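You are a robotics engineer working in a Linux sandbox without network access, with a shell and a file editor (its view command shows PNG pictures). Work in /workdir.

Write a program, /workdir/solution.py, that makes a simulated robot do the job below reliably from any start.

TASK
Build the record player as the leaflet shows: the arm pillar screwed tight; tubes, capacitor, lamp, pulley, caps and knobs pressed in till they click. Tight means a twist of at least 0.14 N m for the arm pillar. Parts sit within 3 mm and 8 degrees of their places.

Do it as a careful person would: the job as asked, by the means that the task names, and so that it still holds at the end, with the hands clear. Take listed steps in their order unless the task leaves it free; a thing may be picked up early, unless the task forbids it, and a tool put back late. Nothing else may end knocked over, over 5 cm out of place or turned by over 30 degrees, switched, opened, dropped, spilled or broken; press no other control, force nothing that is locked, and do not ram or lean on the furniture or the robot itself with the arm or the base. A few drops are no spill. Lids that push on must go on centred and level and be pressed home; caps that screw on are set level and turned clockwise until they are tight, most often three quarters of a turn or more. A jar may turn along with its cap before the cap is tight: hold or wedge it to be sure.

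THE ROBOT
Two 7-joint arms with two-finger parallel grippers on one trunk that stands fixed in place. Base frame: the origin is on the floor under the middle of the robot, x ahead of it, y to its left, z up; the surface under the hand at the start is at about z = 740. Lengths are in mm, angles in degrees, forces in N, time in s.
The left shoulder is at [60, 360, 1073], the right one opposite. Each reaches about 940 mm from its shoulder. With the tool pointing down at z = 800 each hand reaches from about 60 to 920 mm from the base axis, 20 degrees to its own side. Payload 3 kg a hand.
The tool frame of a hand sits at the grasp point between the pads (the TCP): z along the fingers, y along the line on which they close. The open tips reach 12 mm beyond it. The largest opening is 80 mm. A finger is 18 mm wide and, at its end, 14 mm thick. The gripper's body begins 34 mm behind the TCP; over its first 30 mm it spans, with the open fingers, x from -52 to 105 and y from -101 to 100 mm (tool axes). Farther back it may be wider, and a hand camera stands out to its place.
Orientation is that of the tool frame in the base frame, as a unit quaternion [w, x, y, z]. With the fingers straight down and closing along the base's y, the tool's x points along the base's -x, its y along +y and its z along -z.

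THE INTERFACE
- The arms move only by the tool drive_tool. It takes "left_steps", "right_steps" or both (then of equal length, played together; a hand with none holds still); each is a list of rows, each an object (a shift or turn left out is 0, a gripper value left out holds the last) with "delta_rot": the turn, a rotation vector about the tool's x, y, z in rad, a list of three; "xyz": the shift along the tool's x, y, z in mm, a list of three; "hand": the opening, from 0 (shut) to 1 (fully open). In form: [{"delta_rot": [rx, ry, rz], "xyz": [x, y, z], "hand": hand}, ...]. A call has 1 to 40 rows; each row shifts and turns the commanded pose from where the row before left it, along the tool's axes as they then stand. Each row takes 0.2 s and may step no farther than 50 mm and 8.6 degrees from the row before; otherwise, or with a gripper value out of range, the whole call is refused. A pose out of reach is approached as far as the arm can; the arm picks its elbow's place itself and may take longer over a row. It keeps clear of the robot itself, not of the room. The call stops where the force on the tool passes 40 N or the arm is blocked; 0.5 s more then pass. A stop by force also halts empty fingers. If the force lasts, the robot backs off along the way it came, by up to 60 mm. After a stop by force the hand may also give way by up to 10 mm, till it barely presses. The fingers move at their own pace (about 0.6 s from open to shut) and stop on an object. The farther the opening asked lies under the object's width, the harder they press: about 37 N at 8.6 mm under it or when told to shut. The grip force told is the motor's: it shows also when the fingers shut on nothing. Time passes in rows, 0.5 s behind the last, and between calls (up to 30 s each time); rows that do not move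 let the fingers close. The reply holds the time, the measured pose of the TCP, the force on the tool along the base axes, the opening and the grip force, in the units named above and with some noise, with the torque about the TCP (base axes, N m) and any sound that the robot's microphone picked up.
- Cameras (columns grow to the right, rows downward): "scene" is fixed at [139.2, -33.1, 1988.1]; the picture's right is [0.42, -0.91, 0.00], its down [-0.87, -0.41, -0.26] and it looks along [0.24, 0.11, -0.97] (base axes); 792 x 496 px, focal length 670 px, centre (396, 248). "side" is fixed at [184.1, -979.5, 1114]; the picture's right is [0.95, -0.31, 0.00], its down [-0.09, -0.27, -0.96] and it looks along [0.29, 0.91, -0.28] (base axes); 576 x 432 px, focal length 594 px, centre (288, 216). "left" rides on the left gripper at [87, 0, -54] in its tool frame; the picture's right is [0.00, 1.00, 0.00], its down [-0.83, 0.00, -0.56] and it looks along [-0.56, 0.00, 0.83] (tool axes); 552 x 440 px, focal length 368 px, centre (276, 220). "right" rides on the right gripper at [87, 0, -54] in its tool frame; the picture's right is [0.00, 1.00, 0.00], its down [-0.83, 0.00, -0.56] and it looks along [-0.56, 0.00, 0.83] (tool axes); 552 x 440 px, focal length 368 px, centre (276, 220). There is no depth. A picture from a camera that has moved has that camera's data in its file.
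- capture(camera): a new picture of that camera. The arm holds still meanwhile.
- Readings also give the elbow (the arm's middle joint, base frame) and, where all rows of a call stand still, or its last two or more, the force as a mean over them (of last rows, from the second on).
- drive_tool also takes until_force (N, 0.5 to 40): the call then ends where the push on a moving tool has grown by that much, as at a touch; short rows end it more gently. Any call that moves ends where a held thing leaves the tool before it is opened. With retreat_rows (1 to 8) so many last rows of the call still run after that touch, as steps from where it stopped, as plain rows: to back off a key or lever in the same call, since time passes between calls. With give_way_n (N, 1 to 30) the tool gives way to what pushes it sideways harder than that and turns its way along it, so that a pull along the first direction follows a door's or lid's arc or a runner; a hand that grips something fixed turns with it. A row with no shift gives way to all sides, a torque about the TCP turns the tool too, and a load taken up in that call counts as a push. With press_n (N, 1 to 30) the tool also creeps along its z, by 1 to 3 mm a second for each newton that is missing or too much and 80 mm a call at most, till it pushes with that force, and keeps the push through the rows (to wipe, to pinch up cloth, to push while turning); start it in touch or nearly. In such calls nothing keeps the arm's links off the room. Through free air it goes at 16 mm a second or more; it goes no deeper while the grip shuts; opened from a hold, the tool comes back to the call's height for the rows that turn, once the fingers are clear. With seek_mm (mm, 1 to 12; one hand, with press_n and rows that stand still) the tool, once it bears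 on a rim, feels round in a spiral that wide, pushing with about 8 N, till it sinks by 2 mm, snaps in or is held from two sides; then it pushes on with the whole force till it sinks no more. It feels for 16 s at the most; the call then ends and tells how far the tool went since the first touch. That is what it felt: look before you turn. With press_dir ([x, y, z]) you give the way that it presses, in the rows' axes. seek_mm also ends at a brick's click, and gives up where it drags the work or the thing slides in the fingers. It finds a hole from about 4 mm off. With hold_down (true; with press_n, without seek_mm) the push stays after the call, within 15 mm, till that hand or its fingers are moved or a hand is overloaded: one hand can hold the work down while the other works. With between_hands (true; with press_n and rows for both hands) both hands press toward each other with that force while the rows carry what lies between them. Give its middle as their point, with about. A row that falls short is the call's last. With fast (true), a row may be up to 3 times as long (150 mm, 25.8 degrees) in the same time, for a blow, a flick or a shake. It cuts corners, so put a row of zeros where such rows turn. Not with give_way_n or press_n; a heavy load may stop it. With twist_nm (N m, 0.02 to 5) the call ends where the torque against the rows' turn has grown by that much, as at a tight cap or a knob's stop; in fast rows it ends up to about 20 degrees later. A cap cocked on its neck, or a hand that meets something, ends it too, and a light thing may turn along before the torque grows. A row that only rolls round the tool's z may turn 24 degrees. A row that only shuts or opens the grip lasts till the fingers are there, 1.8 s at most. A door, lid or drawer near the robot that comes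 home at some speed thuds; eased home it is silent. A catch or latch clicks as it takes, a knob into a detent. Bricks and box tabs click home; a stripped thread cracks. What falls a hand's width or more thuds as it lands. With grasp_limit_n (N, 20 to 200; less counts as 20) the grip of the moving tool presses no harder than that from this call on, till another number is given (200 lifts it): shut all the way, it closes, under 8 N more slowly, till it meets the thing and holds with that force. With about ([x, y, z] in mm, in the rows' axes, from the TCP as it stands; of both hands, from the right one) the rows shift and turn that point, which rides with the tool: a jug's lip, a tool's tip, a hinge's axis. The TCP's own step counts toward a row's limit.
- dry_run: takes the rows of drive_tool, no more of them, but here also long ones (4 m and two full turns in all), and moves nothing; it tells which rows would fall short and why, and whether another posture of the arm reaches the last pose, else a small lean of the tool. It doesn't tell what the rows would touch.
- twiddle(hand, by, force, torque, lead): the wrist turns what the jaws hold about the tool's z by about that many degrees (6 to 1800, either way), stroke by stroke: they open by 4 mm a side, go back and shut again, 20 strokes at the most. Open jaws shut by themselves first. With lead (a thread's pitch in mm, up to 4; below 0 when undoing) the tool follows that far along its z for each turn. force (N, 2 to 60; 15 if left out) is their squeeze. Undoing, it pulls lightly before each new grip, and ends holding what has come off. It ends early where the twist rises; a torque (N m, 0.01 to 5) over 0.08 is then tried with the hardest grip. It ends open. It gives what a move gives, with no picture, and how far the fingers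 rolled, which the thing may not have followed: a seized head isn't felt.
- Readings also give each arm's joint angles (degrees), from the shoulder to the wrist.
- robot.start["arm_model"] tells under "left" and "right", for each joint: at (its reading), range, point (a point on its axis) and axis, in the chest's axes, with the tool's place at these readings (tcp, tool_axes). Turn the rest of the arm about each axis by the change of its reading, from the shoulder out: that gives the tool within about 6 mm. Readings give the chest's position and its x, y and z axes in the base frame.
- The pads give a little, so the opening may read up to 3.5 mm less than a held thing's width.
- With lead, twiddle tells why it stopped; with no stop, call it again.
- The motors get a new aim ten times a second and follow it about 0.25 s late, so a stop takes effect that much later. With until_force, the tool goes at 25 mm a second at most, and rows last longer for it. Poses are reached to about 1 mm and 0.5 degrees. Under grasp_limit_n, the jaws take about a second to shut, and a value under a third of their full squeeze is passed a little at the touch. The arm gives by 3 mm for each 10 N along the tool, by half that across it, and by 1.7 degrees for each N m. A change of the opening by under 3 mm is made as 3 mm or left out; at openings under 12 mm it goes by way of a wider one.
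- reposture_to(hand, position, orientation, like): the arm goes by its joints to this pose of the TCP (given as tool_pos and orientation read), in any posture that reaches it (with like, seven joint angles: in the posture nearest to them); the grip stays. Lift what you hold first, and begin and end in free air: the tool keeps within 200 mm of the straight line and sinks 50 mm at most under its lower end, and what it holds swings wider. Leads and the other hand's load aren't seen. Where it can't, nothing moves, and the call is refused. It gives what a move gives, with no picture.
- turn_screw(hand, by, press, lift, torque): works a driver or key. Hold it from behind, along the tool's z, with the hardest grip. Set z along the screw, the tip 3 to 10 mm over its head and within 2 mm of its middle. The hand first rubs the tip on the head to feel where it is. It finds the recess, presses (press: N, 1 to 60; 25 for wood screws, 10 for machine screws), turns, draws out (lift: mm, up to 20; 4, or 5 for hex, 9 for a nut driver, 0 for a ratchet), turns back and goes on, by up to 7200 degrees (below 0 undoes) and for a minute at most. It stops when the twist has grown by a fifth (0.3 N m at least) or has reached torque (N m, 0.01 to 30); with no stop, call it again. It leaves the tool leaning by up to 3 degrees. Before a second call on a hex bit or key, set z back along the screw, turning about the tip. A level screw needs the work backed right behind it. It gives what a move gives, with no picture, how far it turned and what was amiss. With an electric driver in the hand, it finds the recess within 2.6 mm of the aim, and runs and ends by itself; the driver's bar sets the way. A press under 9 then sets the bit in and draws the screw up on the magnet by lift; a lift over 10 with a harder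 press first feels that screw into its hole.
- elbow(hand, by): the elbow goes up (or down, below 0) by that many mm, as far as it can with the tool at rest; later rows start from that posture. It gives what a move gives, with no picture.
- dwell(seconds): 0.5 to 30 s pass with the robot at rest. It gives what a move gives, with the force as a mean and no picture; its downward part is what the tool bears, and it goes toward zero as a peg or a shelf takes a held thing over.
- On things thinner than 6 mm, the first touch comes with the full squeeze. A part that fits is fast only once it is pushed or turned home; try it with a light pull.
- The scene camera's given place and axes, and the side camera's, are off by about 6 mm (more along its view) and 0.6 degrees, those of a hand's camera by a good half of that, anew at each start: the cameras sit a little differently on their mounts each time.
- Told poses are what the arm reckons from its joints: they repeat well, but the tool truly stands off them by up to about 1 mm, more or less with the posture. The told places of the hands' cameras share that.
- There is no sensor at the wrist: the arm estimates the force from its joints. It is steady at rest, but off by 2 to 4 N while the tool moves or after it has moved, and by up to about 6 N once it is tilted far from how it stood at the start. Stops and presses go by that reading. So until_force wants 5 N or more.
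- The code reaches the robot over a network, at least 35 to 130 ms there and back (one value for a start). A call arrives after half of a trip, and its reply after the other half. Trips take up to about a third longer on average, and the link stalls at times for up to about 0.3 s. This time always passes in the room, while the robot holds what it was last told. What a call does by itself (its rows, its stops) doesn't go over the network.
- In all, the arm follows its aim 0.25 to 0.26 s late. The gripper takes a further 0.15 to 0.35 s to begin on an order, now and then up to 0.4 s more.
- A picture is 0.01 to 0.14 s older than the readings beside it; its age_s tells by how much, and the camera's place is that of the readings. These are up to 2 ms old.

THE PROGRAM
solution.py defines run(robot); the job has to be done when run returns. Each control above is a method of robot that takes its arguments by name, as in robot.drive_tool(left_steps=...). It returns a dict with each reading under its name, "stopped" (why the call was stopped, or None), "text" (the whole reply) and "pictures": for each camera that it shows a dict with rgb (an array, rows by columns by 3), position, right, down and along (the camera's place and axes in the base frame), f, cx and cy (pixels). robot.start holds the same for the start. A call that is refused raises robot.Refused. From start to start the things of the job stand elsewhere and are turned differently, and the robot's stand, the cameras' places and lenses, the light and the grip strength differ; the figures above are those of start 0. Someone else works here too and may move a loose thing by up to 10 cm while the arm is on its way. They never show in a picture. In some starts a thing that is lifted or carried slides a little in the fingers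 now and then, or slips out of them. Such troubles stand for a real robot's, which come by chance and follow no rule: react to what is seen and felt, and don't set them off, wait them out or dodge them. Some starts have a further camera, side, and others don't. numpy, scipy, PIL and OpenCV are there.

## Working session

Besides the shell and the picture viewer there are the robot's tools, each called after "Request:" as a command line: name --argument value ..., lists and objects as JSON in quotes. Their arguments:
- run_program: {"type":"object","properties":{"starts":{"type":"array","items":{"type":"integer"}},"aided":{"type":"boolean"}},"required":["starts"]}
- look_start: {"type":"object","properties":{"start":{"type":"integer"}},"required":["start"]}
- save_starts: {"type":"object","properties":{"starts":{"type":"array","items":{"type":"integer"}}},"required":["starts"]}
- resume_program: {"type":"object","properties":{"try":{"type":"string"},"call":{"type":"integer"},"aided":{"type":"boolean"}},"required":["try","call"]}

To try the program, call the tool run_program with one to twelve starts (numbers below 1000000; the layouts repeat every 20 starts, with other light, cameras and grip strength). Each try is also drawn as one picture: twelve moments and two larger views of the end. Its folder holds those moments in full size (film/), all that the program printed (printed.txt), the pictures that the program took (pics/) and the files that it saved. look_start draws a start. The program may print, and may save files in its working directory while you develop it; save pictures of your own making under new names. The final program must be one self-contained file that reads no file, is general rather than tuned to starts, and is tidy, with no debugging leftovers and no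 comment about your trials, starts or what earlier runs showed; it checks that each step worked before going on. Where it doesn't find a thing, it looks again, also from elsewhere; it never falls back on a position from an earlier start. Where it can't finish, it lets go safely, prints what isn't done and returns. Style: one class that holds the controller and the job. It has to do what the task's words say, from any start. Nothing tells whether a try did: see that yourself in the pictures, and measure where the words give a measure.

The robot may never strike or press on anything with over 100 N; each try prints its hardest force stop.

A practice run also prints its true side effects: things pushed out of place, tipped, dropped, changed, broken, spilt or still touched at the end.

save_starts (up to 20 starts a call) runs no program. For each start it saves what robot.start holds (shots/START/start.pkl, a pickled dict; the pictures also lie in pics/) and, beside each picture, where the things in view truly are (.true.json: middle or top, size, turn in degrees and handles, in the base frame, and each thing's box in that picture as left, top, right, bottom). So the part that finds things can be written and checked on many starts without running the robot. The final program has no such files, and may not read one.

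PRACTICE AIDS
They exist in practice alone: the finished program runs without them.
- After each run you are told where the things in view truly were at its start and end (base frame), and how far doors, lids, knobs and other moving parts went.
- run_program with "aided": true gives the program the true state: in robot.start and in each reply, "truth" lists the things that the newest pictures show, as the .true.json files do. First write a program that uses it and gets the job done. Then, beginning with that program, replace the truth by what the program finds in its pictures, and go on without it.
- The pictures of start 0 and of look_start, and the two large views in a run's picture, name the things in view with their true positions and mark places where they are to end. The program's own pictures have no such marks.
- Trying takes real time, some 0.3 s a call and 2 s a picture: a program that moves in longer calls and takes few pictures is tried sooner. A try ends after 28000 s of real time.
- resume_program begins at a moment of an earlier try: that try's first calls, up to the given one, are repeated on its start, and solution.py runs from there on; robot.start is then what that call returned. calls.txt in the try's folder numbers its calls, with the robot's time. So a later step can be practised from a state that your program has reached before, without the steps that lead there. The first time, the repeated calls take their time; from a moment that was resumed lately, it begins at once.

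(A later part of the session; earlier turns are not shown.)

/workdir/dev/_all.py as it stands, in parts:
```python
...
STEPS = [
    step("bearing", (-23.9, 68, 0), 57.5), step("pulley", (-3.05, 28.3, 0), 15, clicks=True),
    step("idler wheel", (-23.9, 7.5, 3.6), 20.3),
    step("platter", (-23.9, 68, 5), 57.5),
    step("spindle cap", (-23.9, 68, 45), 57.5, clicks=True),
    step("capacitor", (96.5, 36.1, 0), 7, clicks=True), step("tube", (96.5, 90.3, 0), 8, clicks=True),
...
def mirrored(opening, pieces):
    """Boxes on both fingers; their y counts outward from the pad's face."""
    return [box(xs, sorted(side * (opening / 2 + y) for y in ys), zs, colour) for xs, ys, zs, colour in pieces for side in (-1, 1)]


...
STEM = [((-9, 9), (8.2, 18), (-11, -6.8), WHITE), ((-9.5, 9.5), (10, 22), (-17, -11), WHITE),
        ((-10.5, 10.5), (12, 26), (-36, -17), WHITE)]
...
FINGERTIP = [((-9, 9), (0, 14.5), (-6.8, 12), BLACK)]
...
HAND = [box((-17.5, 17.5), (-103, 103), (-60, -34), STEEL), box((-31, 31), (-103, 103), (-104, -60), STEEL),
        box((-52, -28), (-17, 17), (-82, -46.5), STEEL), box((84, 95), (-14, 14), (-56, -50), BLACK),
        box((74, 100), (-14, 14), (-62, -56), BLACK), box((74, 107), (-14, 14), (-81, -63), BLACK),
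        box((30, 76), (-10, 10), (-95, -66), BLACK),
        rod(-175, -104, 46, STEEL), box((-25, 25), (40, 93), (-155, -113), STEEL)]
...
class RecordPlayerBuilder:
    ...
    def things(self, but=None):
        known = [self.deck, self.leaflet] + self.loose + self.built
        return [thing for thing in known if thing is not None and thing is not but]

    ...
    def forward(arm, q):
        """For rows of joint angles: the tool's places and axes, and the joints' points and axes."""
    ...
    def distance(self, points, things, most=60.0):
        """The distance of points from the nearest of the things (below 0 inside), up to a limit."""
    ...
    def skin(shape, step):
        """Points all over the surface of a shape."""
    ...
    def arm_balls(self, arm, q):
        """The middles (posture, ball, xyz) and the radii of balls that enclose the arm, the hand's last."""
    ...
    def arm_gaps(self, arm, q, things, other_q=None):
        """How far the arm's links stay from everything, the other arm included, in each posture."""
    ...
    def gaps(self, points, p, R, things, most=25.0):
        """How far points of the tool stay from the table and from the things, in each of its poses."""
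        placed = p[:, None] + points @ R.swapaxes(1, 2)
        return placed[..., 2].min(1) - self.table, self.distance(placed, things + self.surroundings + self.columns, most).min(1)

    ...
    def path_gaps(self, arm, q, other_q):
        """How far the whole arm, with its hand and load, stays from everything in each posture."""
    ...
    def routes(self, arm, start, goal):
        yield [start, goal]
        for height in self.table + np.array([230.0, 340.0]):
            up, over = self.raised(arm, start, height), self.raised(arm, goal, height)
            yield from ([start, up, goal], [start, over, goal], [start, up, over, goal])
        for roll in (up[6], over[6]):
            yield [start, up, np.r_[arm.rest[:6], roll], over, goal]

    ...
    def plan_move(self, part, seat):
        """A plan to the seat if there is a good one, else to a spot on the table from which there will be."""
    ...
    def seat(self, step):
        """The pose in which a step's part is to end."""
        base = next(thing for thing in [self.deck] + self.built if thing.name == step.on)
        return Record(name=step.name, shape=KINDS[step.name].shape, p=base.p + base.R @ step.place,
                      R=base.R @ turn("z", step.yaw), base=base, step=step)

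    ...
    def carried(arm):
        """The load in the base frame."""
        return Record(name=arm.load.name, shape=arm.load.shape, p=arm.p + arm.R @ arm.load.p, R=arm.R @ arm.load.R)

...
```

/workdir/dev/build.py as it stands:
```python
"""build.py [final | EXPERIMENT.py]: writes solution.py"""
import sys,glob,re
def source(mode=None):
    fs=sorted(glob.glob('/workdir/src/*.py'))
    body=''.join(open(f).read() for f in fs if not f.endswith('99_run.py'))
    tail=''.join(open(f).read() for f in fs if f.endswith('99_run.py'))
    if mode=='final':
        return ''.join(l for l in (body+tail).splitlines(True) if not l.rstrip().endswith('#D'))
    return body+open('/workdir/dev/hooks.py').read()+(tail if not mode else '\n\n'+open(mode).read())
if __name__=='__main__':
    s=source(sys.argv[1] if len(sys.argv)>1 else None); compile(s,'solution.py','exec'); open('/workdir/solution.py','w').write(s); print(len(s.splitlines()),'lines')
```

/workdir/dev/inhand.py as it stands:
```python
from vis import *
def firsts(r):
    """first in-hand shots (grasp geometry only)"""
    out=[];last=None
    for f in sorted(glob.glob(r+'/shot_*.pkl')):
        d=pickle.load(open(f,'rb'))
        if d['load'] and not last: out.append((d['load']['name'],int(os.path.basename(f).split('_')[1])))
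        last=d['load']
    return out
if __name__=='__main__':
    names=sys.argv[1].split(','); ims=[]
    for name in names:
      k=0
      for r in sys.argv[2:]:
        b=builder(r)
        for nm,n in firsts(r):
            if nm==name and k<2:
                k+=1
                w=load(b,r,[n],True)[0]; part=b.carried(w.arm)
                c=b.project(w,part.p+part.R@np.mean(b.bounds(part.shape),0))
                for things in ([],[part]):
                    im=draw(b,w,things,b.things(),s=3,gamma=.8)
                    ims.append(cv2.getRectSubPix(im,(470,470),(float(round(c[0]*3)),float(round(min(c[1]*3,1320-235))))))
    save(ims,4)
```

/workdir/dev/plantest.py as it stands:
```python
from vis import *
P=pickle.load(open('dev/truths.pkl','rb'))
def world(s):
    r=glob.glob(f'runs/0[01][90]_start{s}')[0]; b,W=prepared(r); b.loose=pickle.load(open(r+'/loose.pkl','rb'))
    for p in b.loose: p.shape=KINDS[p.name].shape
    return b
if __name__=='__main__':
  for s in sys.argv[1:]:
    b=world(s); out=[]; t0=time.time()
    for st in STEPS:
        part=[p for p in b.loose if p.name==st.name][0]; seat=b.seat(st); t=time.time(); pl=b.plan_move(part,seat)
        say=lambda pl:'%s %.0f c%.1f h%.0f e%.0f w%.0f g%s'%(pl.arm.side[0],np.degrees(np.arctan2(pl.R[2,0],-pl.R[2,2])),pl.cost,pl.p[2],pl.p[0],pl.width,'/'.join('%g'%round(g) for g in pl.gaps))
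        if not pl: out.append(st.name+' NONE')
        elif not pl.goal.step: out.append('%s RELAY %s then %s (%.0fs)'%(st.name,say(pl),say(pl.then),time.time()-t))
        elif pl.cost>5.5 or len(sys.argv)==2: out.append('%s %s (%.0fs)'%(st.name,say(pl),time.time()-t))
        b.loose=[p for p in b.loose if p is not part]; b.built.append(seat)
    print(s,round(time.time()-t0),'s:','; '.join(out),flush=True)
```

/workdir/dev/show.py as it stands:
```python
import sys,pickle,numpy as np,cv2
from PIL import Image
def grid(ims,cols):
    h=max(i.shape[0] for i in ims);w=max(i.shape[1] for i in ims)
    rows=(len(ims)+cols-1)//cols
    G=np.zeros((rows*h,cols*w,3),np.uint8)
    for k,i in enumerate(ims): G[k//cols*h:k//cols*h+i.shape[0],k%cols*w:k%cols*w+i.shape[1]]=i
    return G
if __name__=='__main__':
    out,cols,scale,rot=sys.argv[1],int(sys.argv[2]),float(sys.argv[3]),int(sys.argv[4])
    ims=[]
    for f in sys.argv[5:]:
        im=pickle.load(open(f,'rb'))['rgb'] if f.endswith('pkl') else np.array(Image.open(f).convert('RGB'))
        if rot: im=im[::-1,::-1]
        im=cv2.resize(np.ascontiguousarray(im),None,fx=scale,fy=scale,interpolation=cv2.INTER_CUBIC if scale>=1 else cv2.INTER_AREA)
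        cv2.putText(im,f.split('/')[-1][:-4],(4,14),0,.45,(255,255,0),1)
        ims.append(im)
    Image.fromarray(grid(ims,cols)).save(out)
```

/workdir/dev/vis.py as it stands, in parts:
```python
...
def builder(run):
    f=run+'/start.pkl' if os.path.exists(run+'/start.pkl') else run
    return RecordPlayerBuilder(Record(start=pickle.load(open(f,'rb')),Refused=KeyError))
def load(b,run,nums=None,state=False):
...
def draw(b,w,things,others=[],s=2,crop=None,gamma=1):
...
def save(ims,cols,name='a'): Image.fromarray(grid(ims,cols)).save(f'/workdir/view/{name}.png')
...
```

View /workdir/view/a.png

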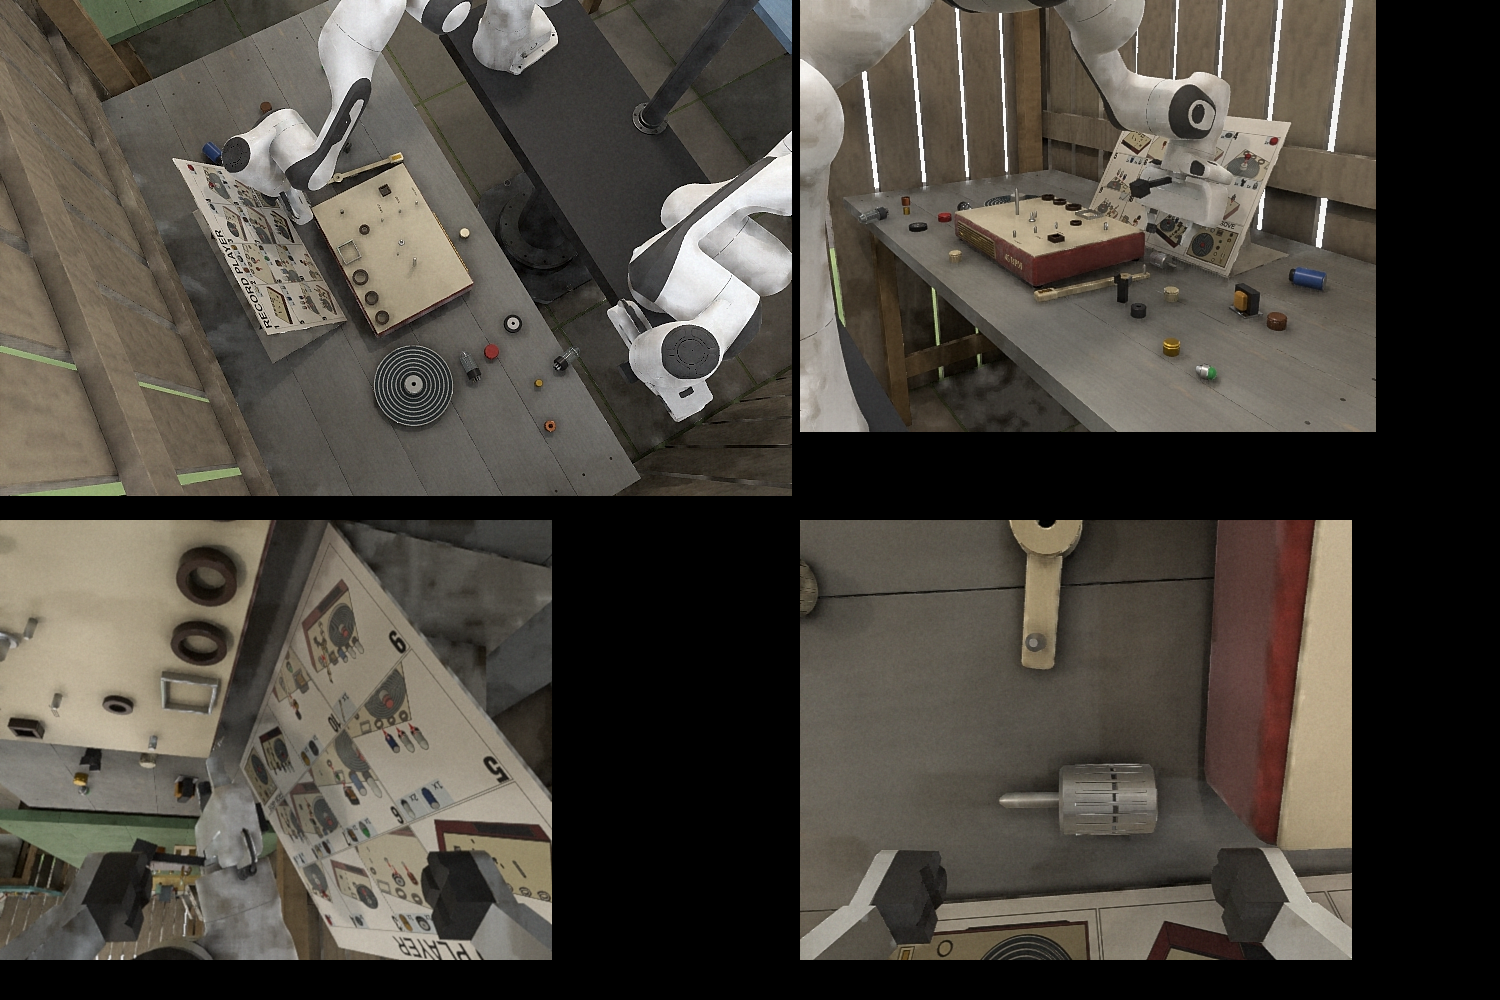

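```bash
cd /workdir && cat > dev/t.py <<'E'
from plantest import *
b=world(8)
print(b.deck.p, b.deck.R, b.leaflet.p, b.leaflet.R)
w=load(b,'runs/019_start8',[1])[0]; arm=w.arm
print(arm.p,arm.R,arm.width)
for name,shape in (('tips',mirrored(76,FINGERTIP)),('stem',mirrored(76,STEM)),*[(str(k),[h]) for k,h in enumerate(HAND)]):
    P=b.skin(shape,2.0)@arm.R.T+arm.p
    print(name,[(t.name,round(float(b.distance(P,[t],200.).min()),1)) for t in (b.deck,b.leaflet)])
m,r=b.arm_balls(arm,arm.q[None])
print(m[0],r,b.distance(m[0],[b.leaflet],300.)-r)
E
python dev/t.py
```

```text
Traceback (most recent call last):
  File "/workdir/dev/t.py", line 2, in <module>
    b=world(8)
  File "/workdir/dev/plantest.py", line 4, in world
    r=glob.glob(f'runs/0[01][90]_start{s}')[0]; b,W=prepared(r); b.loose=pickle.load(open(r+'/loose.pkl','rb'))
                                                    ~~~~~~~~^^^
  File "/workdir/dev/vis.py", line 75, in prepared
    pickle.dump(b.find_leaflet(W+load(b,r,range(1,19))),open(c,'wb')); del b.log
                ~~~~~~~~~~~~~~^^^^^^^^^^^^^^^^^^^^^^^^^
  File "/workdir/dev/_all.py", line 486, in find_leaflet
    for yaw, place in self.find_patches(views, self.deck.p + [260, 0, -DECK_HEIGHT], (130, 250), ((0, -half), (30, half)),
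                                               ^^^^^^^^^^^
AttributeError: 'NoneType' object has no attribute 'p'
```

```bash
cd /workdir && sed -i "s#r=glob.glob(f'runs/0\[01\]\[90\]_start{s}')\[0\]#r=(glob.glob(f'runs/009_start{s}')+glob.glob(f'runs/010_start{s}'))[0]#" dev/plantest.py && ls runs/019_start8/*.pkl && python dev/t.py
```

```text
runs/019_start8/shot_001_run_<module>.pkl
runs/019_start8/shot_002_run_<module>.pkl
runs/019_start8/start.pkl
[574.92   0.05 801.9 ] [[ 1. -0.  0.]
 [ 0.  1.  0.]
 [ 0.  0.  1.]] [ 748.63 -112.9   743.72] [[ 0.87 -0.04  0.5 ]
 [ 0.03  1.    0.02]
 [-0.5  -0.    0.87]]
[ 702.7 -220.3  810.1] [[-0.95  0.04 -0.31]
 [ 0.03  1.    0.02]
 [ 0.31  0.01 -0.95]] 76.0
tips [('chassis', 1.6), ('leaflet', 62.0)]
stem [('chassis', 17.6), ('leaflet', 65.6)]
0 [('chassis', 44.8), ('leaflet', 59.9)]
1 [('chassis', 70.8), ('leaflet', 52.0)]
2 [('chassis', 76.1), ('leaflet', 34.2)]
3 [('chassis', 90.6), ('leaflet', 168.0)]
4 [('chassis', 93.1), ('leaflet', 159.4)]
5 [('chassis', 99.3), ('leaflet', 160.9)]
6 [('chassis', 91.9), ('leaflet', 118.7)]
7 [('chassis', 115.1), ('leaflet', 52.8)]
8 [('chassis', 123.8), ('leaflet', 69.3)]
[[ 761.62 -223.48  989.61]
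 [ 772.58 -224.11 1022.85]
 [ 684.36 -237.57 1032.79]
 [ 676.49 -183.26 1036.42]
 [ 692.24 -291.88 1029.16]
 [ 617.5  -251.19 1091.48]
 [ 550.64 -264.8  1150.17]
 [ 483.78 -278.42 1208.85]
 [ 346.21 -305.49 1220.64]
 [ 720.94 -221.12  866.16]] [ 52.  52.  62.  58.  58.  85.  80.  72. 100. 125.] [ 63.21  70.32 142.14 152.9  139.39 206.79 220.   228.   200.   -36.22]
```

```bash
cd /workdir
python dev/inhand.py "bearing,pulley,spindle cap,speed knob,control knob,pivot cap" runs/018_start7 runs/018_start8 runs/018_start15 runs/018_start16 && python -c "
from PIL import Image; print(Image.open('/workdir/view/a.png').size)"
```

```text
(1880, 2820)
```

View /workdir/view/a.png

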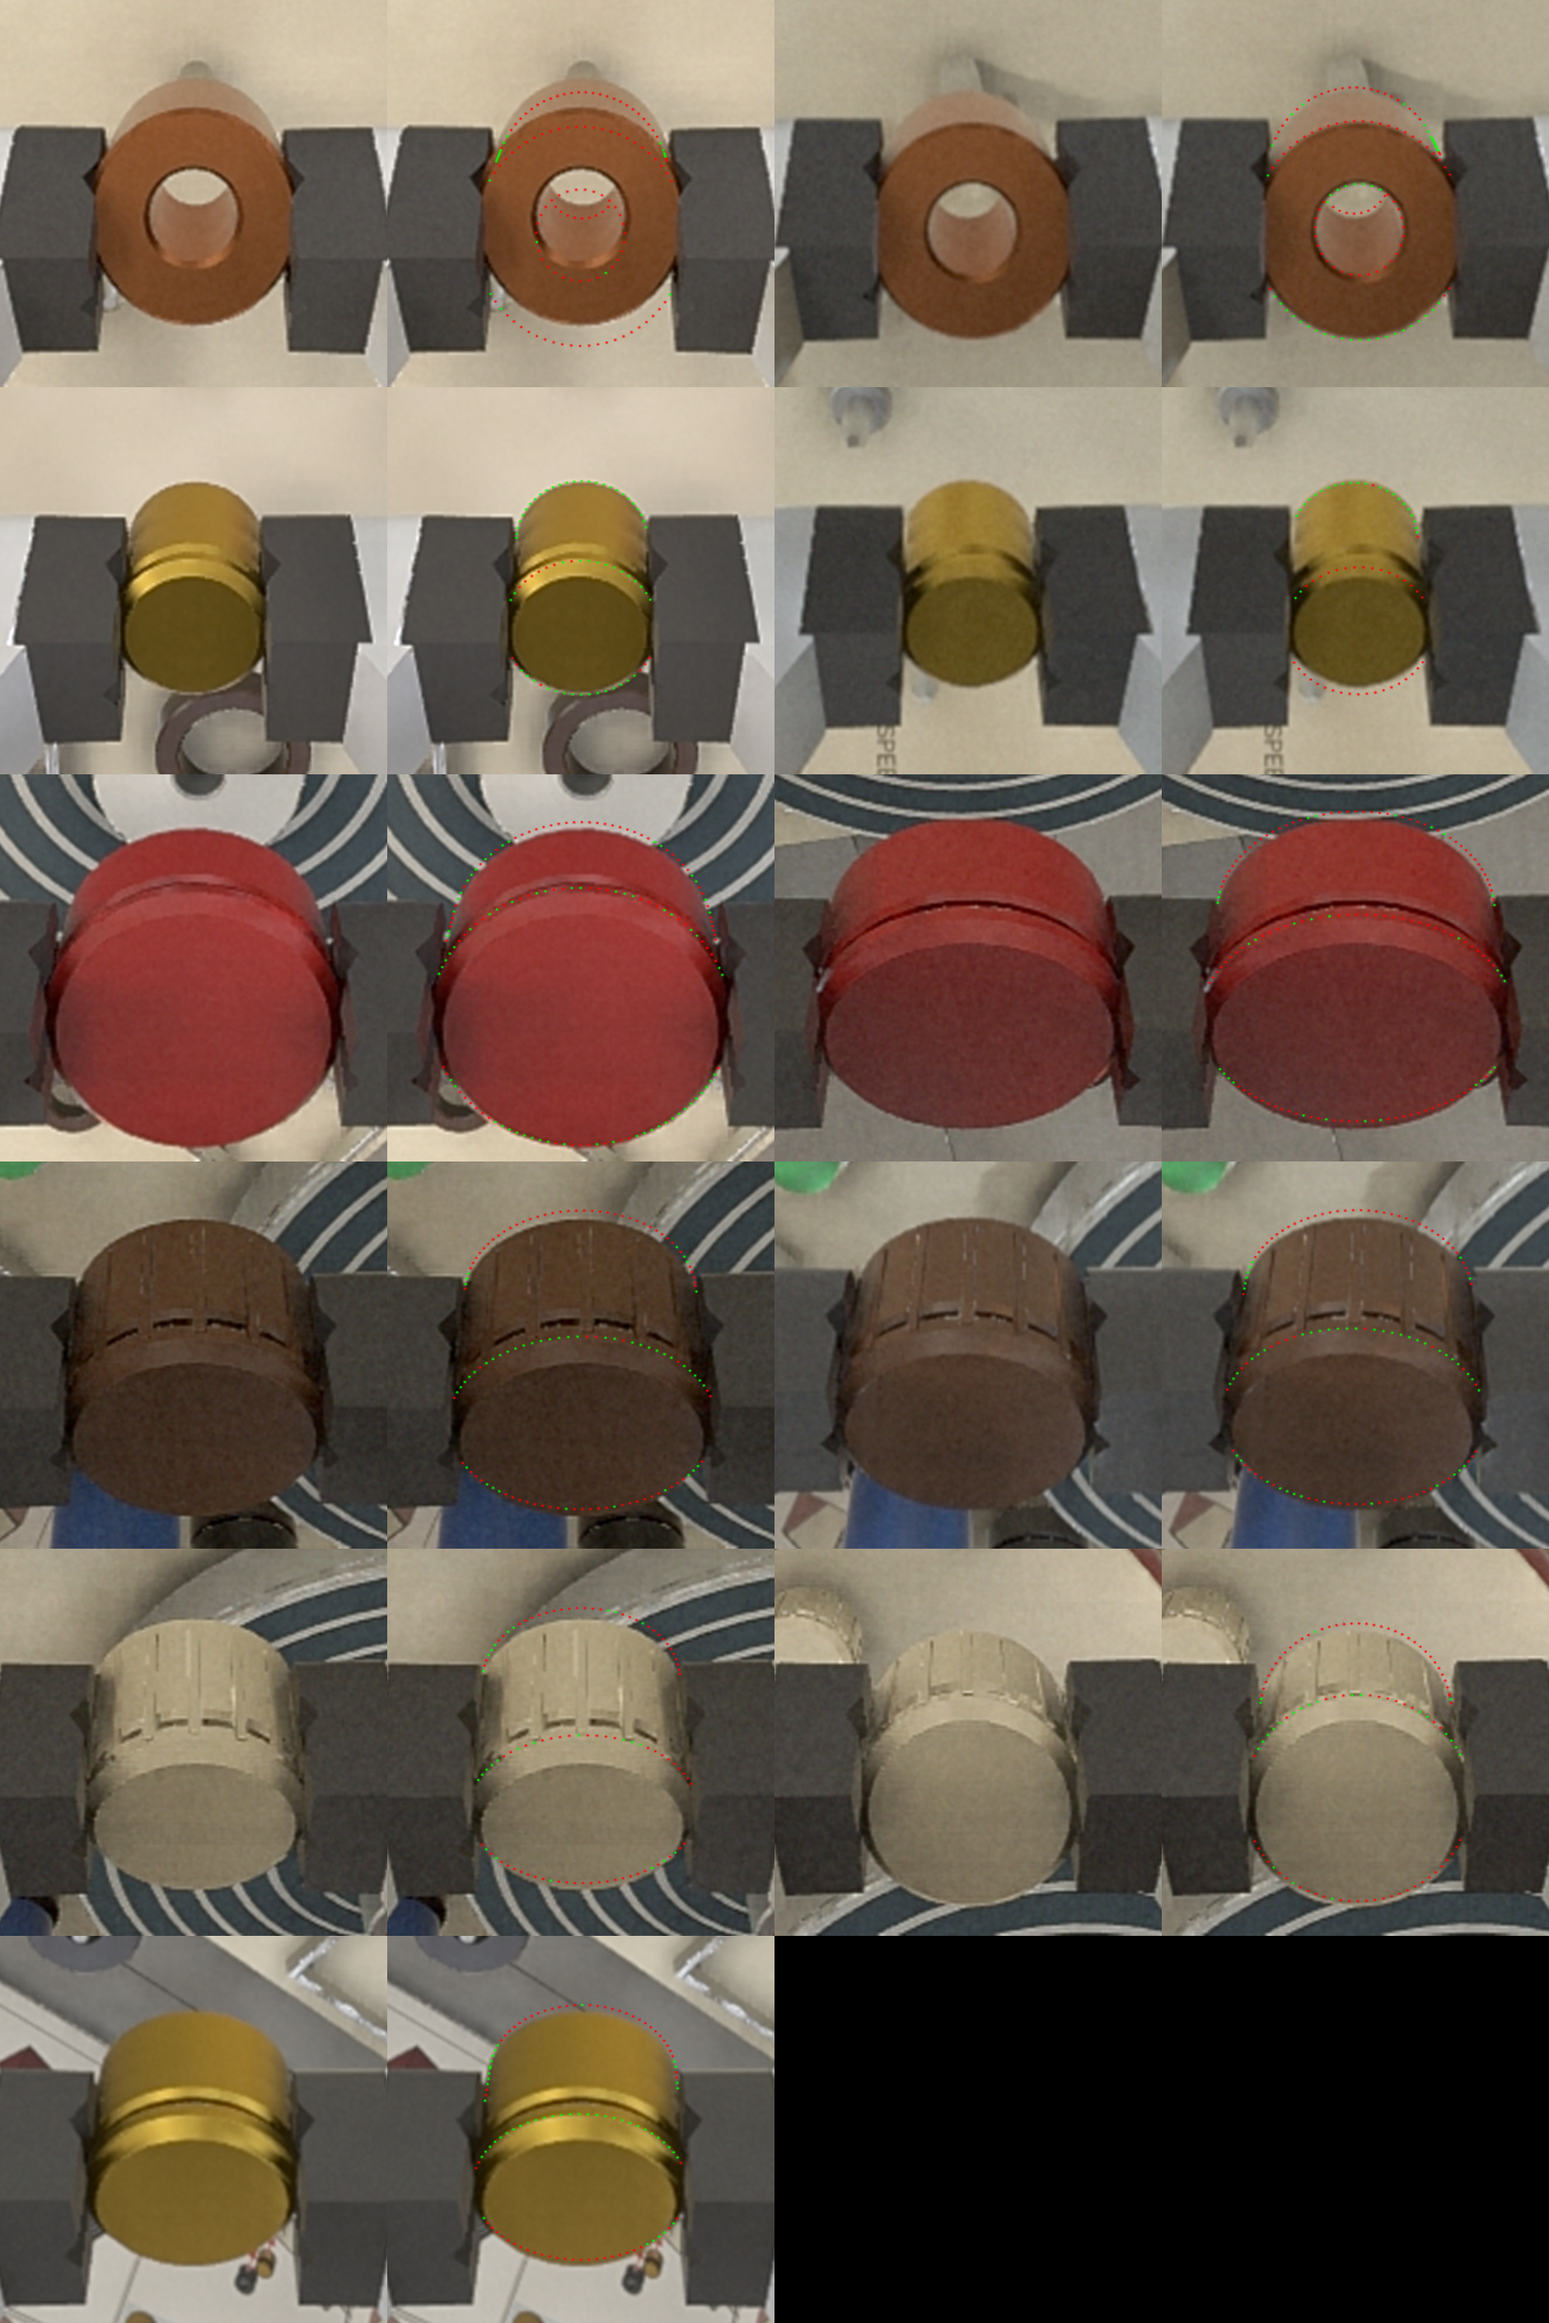

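```bash
cd /workdir && python dev/inhand.py "idler wheel,capacitor,tube,lamp,transformer,arm rest,arm pillar,counterweight" runs/018_start7 runs/018_start8 runs/018_start15 runs/018_start16 && python -c "
from PIL import Image; im=Image.open('/workdir/view/a.png'); print(im.size); im.resize((im.width*2//3,im.height*2//3)).save('/workdir/view/a.png')"
```

```text
(1880, 3290)
```

View /workdir/view/a.png

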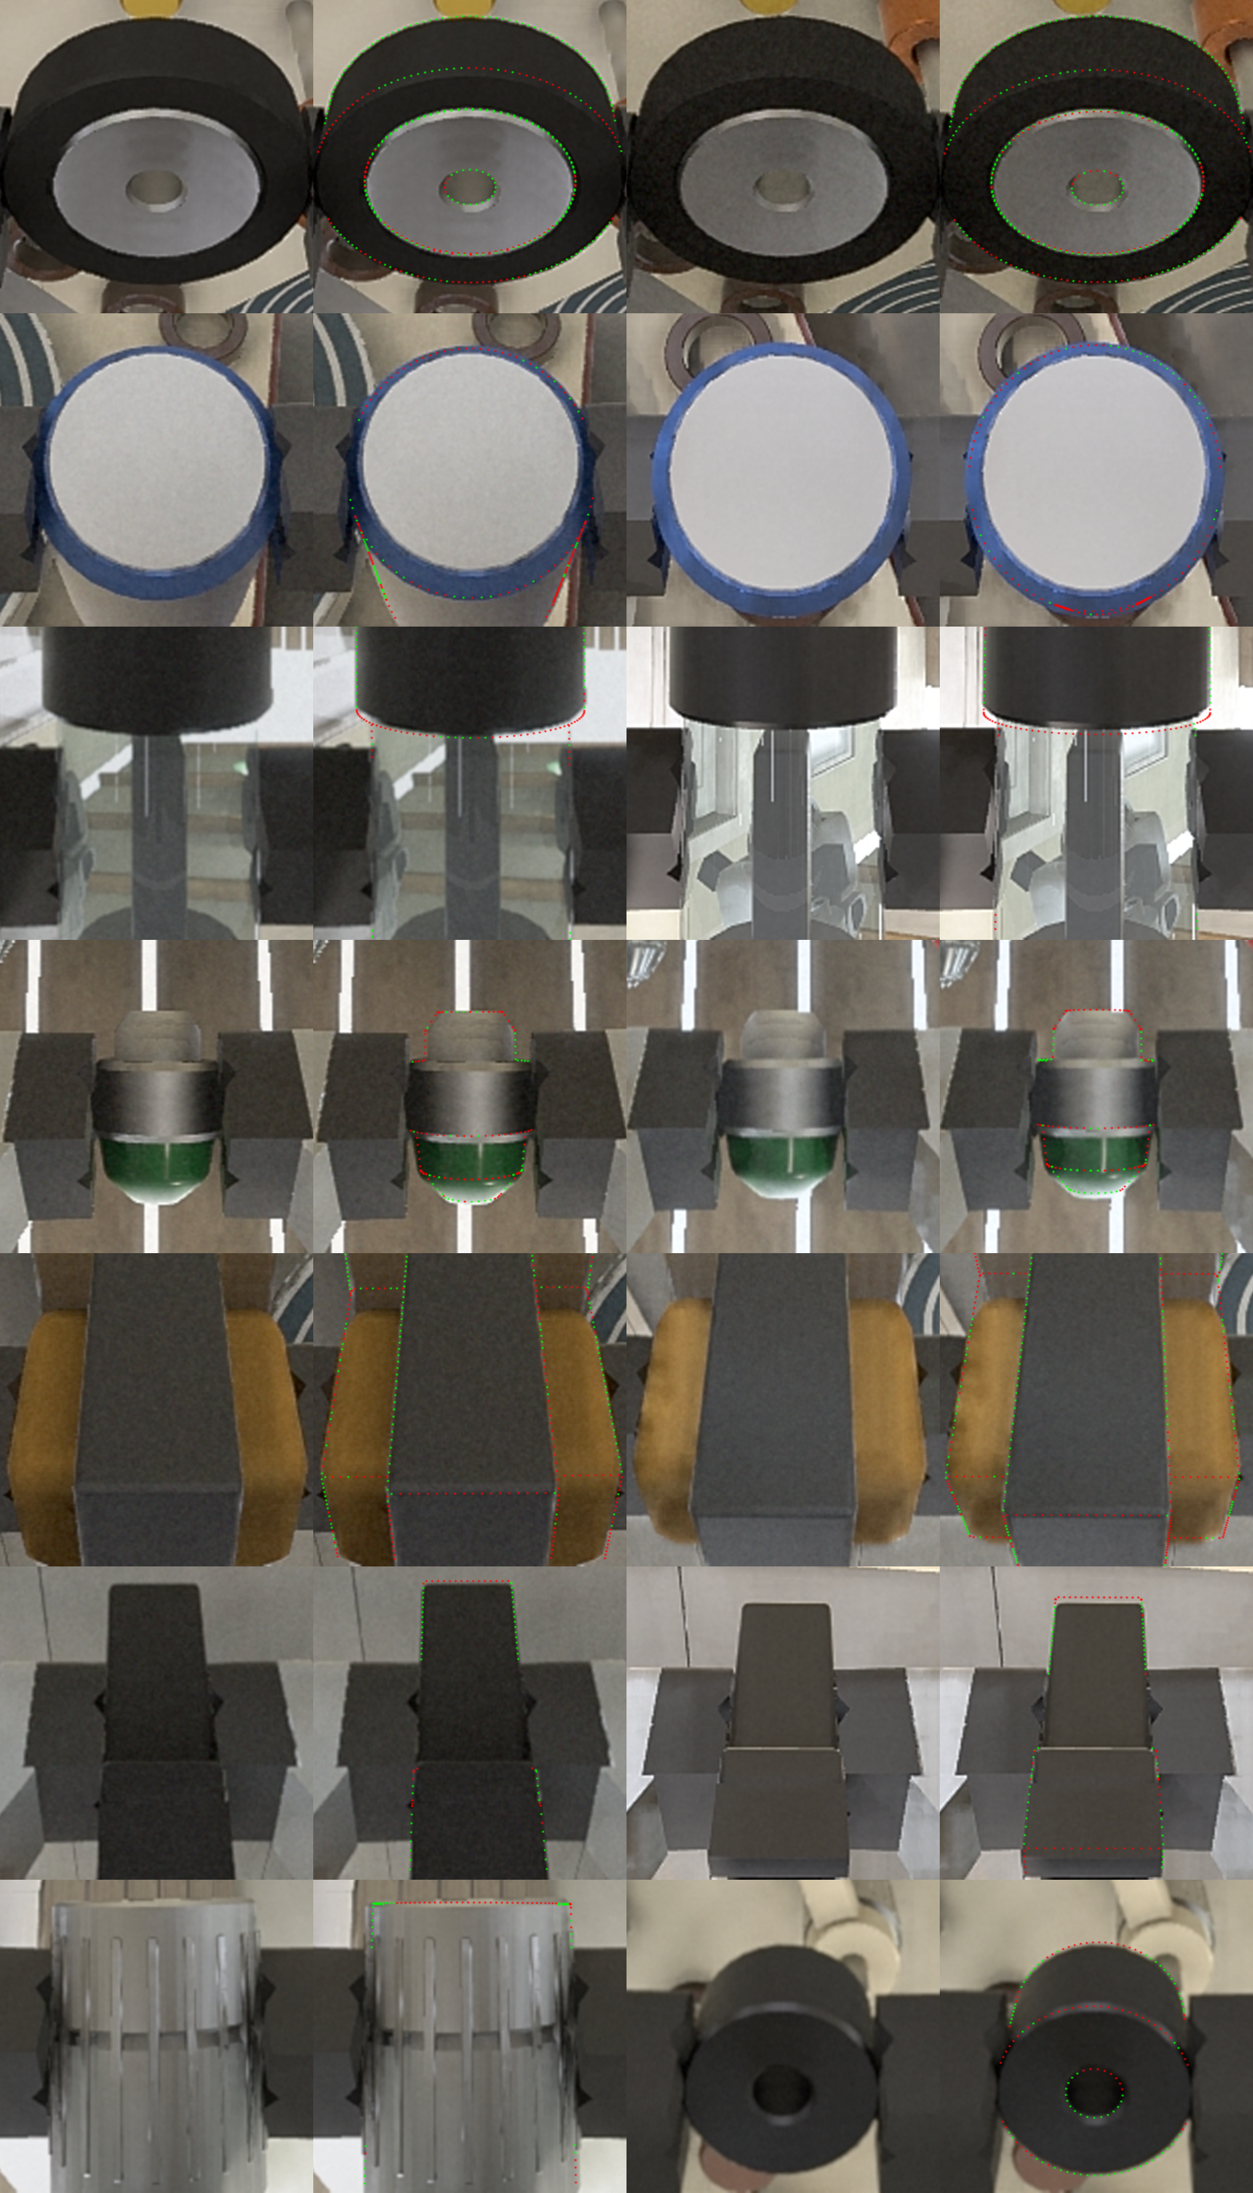

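```bash
cd /workdir && grep -n -B8 -A1 "no clear way" runs/018_start8/log.txt runs/018_start16/log.txt | cut -c1-220; grep -A14 "PLAN arm pillar" runs/018_start7/log.txt | cut -c1-420; tail -5 runs/018_start7/calls.txt | cut -c1-200; cat runs/018_start7/printed.txt; ls runs/018_start7 | grep -v shot
```

```text
runs/018_start8/log.txt-95-[40] load 0.73 [ 0.1  0.1 -0. ] [-0.   0.2 -0. ] 25.7
runs/018_start8/log.txt-96-[40] seat 0.68 [-0.   0.5  0.6]
runs/018_start8/log.txt-97-[40]     down 2.0 False [-0.  -1.   2.4] F [ 0.9 -0.8 -0.1] w 25.7 left joints allow a turn about the tool's z of: [80.0, -250.0]
runs/018_start8/log.txt-98-[40]     down -3.0 True [ 0.1 -1.1  0.7] F [1.3 0.  1.2] w 25.7 left joints allow a turn about the tool's z of: [80.0, -250.0]
runs/018_start8/log.txt-99-[40]     press 12 [ 0.2 -1.3  0.3] F [-2.2 -0.1 11.4] w 25.7 left joints allow a turn about the tool's z of: [80.0, -250.0]
runs/018_start8/log.txt-100-[40]     press 18 [-0.4 -1.9 -0.6] F [-6.1  0.1 19.8] w 25.7 left joints allow a turn about the tool's z of: [80.0, -250.0] heard: snap
runs/018_start8/log.txt-101-[42] cpu 5.73
runs/018_start8/log.txt-102-[42] PLAN tube right 5.97 pitch 60.0 [ 5.   0.  38.5] 26.6 [8.0, 8.0] seat
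runs/018_start8/log.txt:103:[42] TROUBLE tube there is no clear way for the arm
runs/018_start8/log.txt-104-[42] PLAN lamp right 10.78 pitch -40.0 [-7.   0.  15.8] 17.6 [8.0, 8.0] seat
--
runs/018_start16/log.txt-110-[48] recheck lamp 0.5 [0.1 0.1 0. ] -1.2
runs/018_start16/log.txt-111-[48] at grasp 0.0 [-0.5  0.4  0.4]
runs/018_start16/log.txt-112-[48] grip 23.2 23.5 31.8 [-0.3 -1.4  1.9]
runs/018_start16/log.txt-113-[48] PLAN lamp right 10.86 pitch -40.0 [-7.   0.  15.8] 17.6 [8.0, 8.0] seat
runs/018_start16/log.txt-114-[49] recheck lamp 0.33 [-2.  -3.6  0. ] -2.05
runs/018_start16/log.txt-115-[50] recheck lamp 0.56 [-1.9 -2.5  0. ] 0.53
runs/018_start16/log.txt-116-[50] TROUBLE lamp the fingers met something beside the lamp
runs/018_start16/log.txt-117-[50] PLAN transformer right 1.31 pitch 0.0 [ 0.  0. 23.] 32.8 [8.0, 8.0] seat
runs/018_start16/log.txt:118:[50] TROUBLE transformer there is no clear way for the arm
runs/018_start16/log.txt-119-[50] PLAN speed knob right 1.12 pitch 10.0 [ 0.  0. 15.] 26.8 [6.0, 8.0] seat
229 347.1 s drive_tool
230 347.3 s capture
231 353.1 s drive_tool
232 354.9 s drive_tool
233 356.1 s drive_tool
TROUBLE spindle cap the hand met something on its way down
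calls.txt
film
film.png
log.txt
pics
printed.txt
solution.py
start.pkl
```

```bash
cd /workdir && for s in 7 8 15 16; do echo "== $s"; grep -n TROUBLE runs/018_start$s/log.txt; done; grep -h -A16 "PLAN arm pillar" runs/018_start15/log.txt | cut -c1-520;  tail -8 runs/018_start7/log.txt | cut -c1-200
```

```text
== 7
66:[27] TROUBLE spindle cap the hand met something on its way down
== 8
103:[42] TROUBLE tube there is no clear way for the arm
173:[73] TROUBLE arm pillar the hand met something on its way down
189:[81] TROUBLE tone arm the tone arm isn't where it was
== 15
194:[80] TROUBLE arm pillar the arm pillar isn't where it was
211:[88] TROUBLE tone arm the tone arm isn't where it was
== 16
64:[26] TROUBLE spindle cap the spindle cap isn't where it was
116:[50] TROUBLE lamp the fingers met something beside the lamp
118:[50] TROUBLE transformer there is no clear way for the arm
[78] PLAN arm pillar right 3.3 pitch -45.0 [-5.   0.  17.5] 26.4 [8.0, 8.0] seat
[79] recheck arm pillar 0.66 [-1.  -0.7  0. ] -1.88
[80] recheck arm pillar 0.16 [0.3 0.9 0. ] -5.25
[80] TROUBLE arm pillar the arm pillar isn't where it was
[80] PLAN arm rest left 0.81 pitch 5.0 [ 0.   0.  24.5] 14 [8.0, 8.0] seat
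[81] recheck arm rest 0.74 [-0.2 -0.2  0. ] 0.98
[82] recheck arm rest 0.73 [0.4 0.3 0. ] 0.08
[82] at grasp 0.0 [-0.2  0.  -1. ]
[82] grip 14.0 14 39.9 [-0.1 -1.4  1.8]
[83] load 0.82 [ 0.   0.1 -1.3] [-0.2  0.1 -0.1] 14.0
[84] load 0.77 [ 0.   0.1 -0.1] [-0.1 -0.1 -0. ] 14.0
[84] seat 0.92 [-0.2  0.7  0.2]
[84]     down 4.0 False [0.  0.  3.1] F [-0.2 -0.6  3.6] w 14.0 left joints allow a turn about the tool's z of: [190.0, -190.0]
[84]     down -3.0 False [ 0.4 -0.5  0.8] F [ 0.4  0.5 10.6] w 14.0 left joints allow a turn about the tool's z of: [190.0, -190.0]
[84]     press 12 [ 0.6 -0.6  0.8] F [-0.5  1.2 12.6] w 14.0 left joints allow a turn about the tool's z of: [190.0, -190.0]
[84]     press 18 [ 0.6 -0.5  0.7] F [-1.9  2.7 16.5] w 14.0 left joints allow a turn about the tool's z of: [190.0, -190.0]
[86] cpu 2.76
[24] cpu 5.03
[24] PLAN spindle cap left 1.98 pitch 20.0 [ 0.  0. 16.] 32.2 [8.0, 8.0] seat
[25] recheck spindle cap 0.83 [-0.   0.1  0. ] -0.0
[26] recheck spindle cap 0.69 [0.1 0.3 0. ] 0.0
[26] at grasp 0.0 [ 0.5 -0.2  0.1]
[26] grip 31.1 32.2 33.9 [-1.1  1.1  2.3]
[27] load 0.9 [-1.9  0.   0.6] [-0.  -0.7 -0. ] 31.1
[27] TROUBLE spindle cap the hand met something on its way down
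```

```bash
cd /workdir && cat > dev/t.py <<'E'
from vis import *
r='runs/018_start8'; b=builder(r); w=load(b,r,[42],True)[0]
n=w.d['built']; b.built=b.loose[-n:]; b.loose=b.loose[:-n]; b.built.append(b.seat(STEPS[6]))
print([t.name for t in b.built],[t.name for t in b.loose], w.arm.side, w.arm.p)
part=[p for p in b.loose if p.name=='tube'][0]; print(part.p)
pl=b.plan_move(part,b.seat(STEPS[7])); arm=pl.arm; print(arm.side,pl.cost)
left=b.arms[0]; left.q=w.d['q']; right=b.arms[1]; right.q=right.rest
def tr(arm,goal):
    other=b.other(arm)
    for route in b.routes(arm,arm.q,goal):
        legs=[np.linspace(a,c,2+int(np.abs(c-a).max()/.05)) for a,c in zip(route,route[1:])]; path=np.vstack(legs)
        g=b.path_gaps(arm,path,other.q); print(len(route),g.min(),g[0],g[-1],g.argmin(),len(g))
tr(left,left.rest); left.q=left.rest; print(); 
for wd in (80,42):
    right.width=wd; tr(right,pl.hovers[0])
print(b.forward(right,pl.hovers[0][None])[0],np.degrees(pl.hovers[0]))
q=pl.hovers[0][None]; print(b.arm_gaps(right,q,b.things()), b.gaps(b.skin(HAND,16.),*b.forward(right,q)[:2],b.things(),60.))
E
python dev/t.py
```

```text
['bearing', 'pulley', 'idler wheel', 'platter', 'spindle cap', 'capacitor', 'tube'] ['control knob', 'control knob', 'pivot cap', 'tone arm', 'counterweight', 'transformer', 'arm rest', 'arm pillar', 'speed knob', 'lamp', 'tube'] left [672.8  92.9 930.6]
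[381.47 415.35 757.2 ]
right 5.9654149548268895
2 42.35283828120311 42.35283828120311 60.0 0 40
3 42.35283828120311 42.35283828120311 60.0 0 42
3 42.35283828120311 42.35283828120311 60.0 0 42
4 42.35283828120311 42.35283828120311 60.0 0 44
3 42.35283828120311 42.35283828120311 60.0 0 41
3 42.35283828120311 42.35283828120311 60.0 0 42
4 42.35283828120311 42.35283828120311 60.0 0 43
5 42.35283828120311 42.35283828120311 60.0 0 68
5 42.35283828120311 42.35283828120311 60.0 0 45

2 -39.69016179887035 60.0 10.757404694206485 34 38
3 -39.69016179887035 60.0 10.757404694206485 36 40
3 -106.43908117954294 60.0 10.757404694206485 34 41
4 -106.43908117954294 60.0 10.757404694206485 36 43
3 -39.69016179887035 60.0 10.757404694206485 36 40
3 -183.7288189171593 60.0 10.757404694206485 33 42
4 -183.7288189171593 60.0 10.757404694206485 35 44
5 -183.7288189171593 60.0 10.757404694206485 37 46
5 -183.7288189171593 60.0 10.757404694206485 68 77
2 -39.69016179887035 60.0 10.757404694206485 34 38
3 -39.69016179887035 60.0 10.757404694206485 36 40
3 -106.43908117954294 60.0 10.757404694206485 34 41
4 -106.43908117954294 60.0 10.757404694206485 36 43
3 -39.69016179887035 60.0 10.757404694206485 36 40
3 -183.7288189171593 60.0 10.757404694206485 33 42
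4 -183.7288189171593 60.0 10.757404694206485 35 44
5 -183.7288189171593 60.0 10.757404694206485 37 46
5 -183.7288189171593 60.0 10.757404694206485 68 77
[[343.97 405.59 844.5 ]] [ 73.6   59.52   0.14  64.82 -42.72  45.23  87.15]
[10.76] (array([92.93]), array([52.77]))
```

```bash
cd /workdir && ls runs/018_start7/film; cat > dev/t.py <<'E'
from vis import *
r='runs/018_start7'; b=builder(r); w=load(b,r,[27],True)[0]
print(w.arm.p,b.deck.p,b.carried(w.arm).p-b.deck.p)
for t in w.d['truth']: print(t['name'],t['centre'],t['tilt'])
ims=[draw(b,w,[b.carried(w.arm)]+b.things(),s=1)]
f=sorted(glob.glob(r+'/film/*'))
ims+=[np.array(Image.open(x).convert('RGB')) for x in f[-3:]]
print([i.shape for i in ims]); save(ims,2)
E
python dev/t.py; tail -12 runs/018_start7/calls.txt
```

```text
00_0s.png
01_29s.png
02_53s.png
03_70s.png
04_87s.png
05_115s.png
06_137s.png
07_172s.png
08_209s.png
09_250s.png
10_310s.png
11_356s.png
[450.5  68.  948.3] [474.68   0.25 802.07] [-23.83  67.39 130.1 ]
idler wheel [451.0, 7.0, 811.0] 0
platter bearing [451.0, 68.0, 845.0] 3
platter [452.0, 68.0, 860.0] 3
output transformer [281.0, -92.0, 760.0] 0
arm rest [567.0, -371.0, 762.0] 0
tone arm [500.0, -213.0, 753.0] 0
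counterweight [477.0, -503.0, 747.0] 0
motor pulley [472.0, 28.0, 811.0] 0
spindle cap [451.0, 68.0, 940.0] 0
amplifier tube [378.0, 237.0, 755.0] 94
amplifier tube [256.0, 318.0, 755.0] 94
capacitor [406.0, -438.0, 756.0] 90
pilot lamp [484.0, -415.0, 749.0] 90
arm pillar [429.0, -306.0, 753.0] 90
pivot cap [632.0, -288.0, 748.0] 0
control knob [270.0, -1.0, 749.0] 0
[(440, 552, 3), (400, 640, 3), (400, 640, 3), (400, 640, 3)]
222 336.4 s drive_tool
223 338.0 s drive_tool
224 339.1 s drive_tool
225 340.5 s drive_tool
226 342.4 s drive_tool
227 344.0 s drive_tool
228 346.1 s reposture_to
229 347.1 s drive_tool
230 347.3 s capture
231 353.1 s drive_tool
232 354.9 s drive_tool
233 356.1 s drive_tool
```

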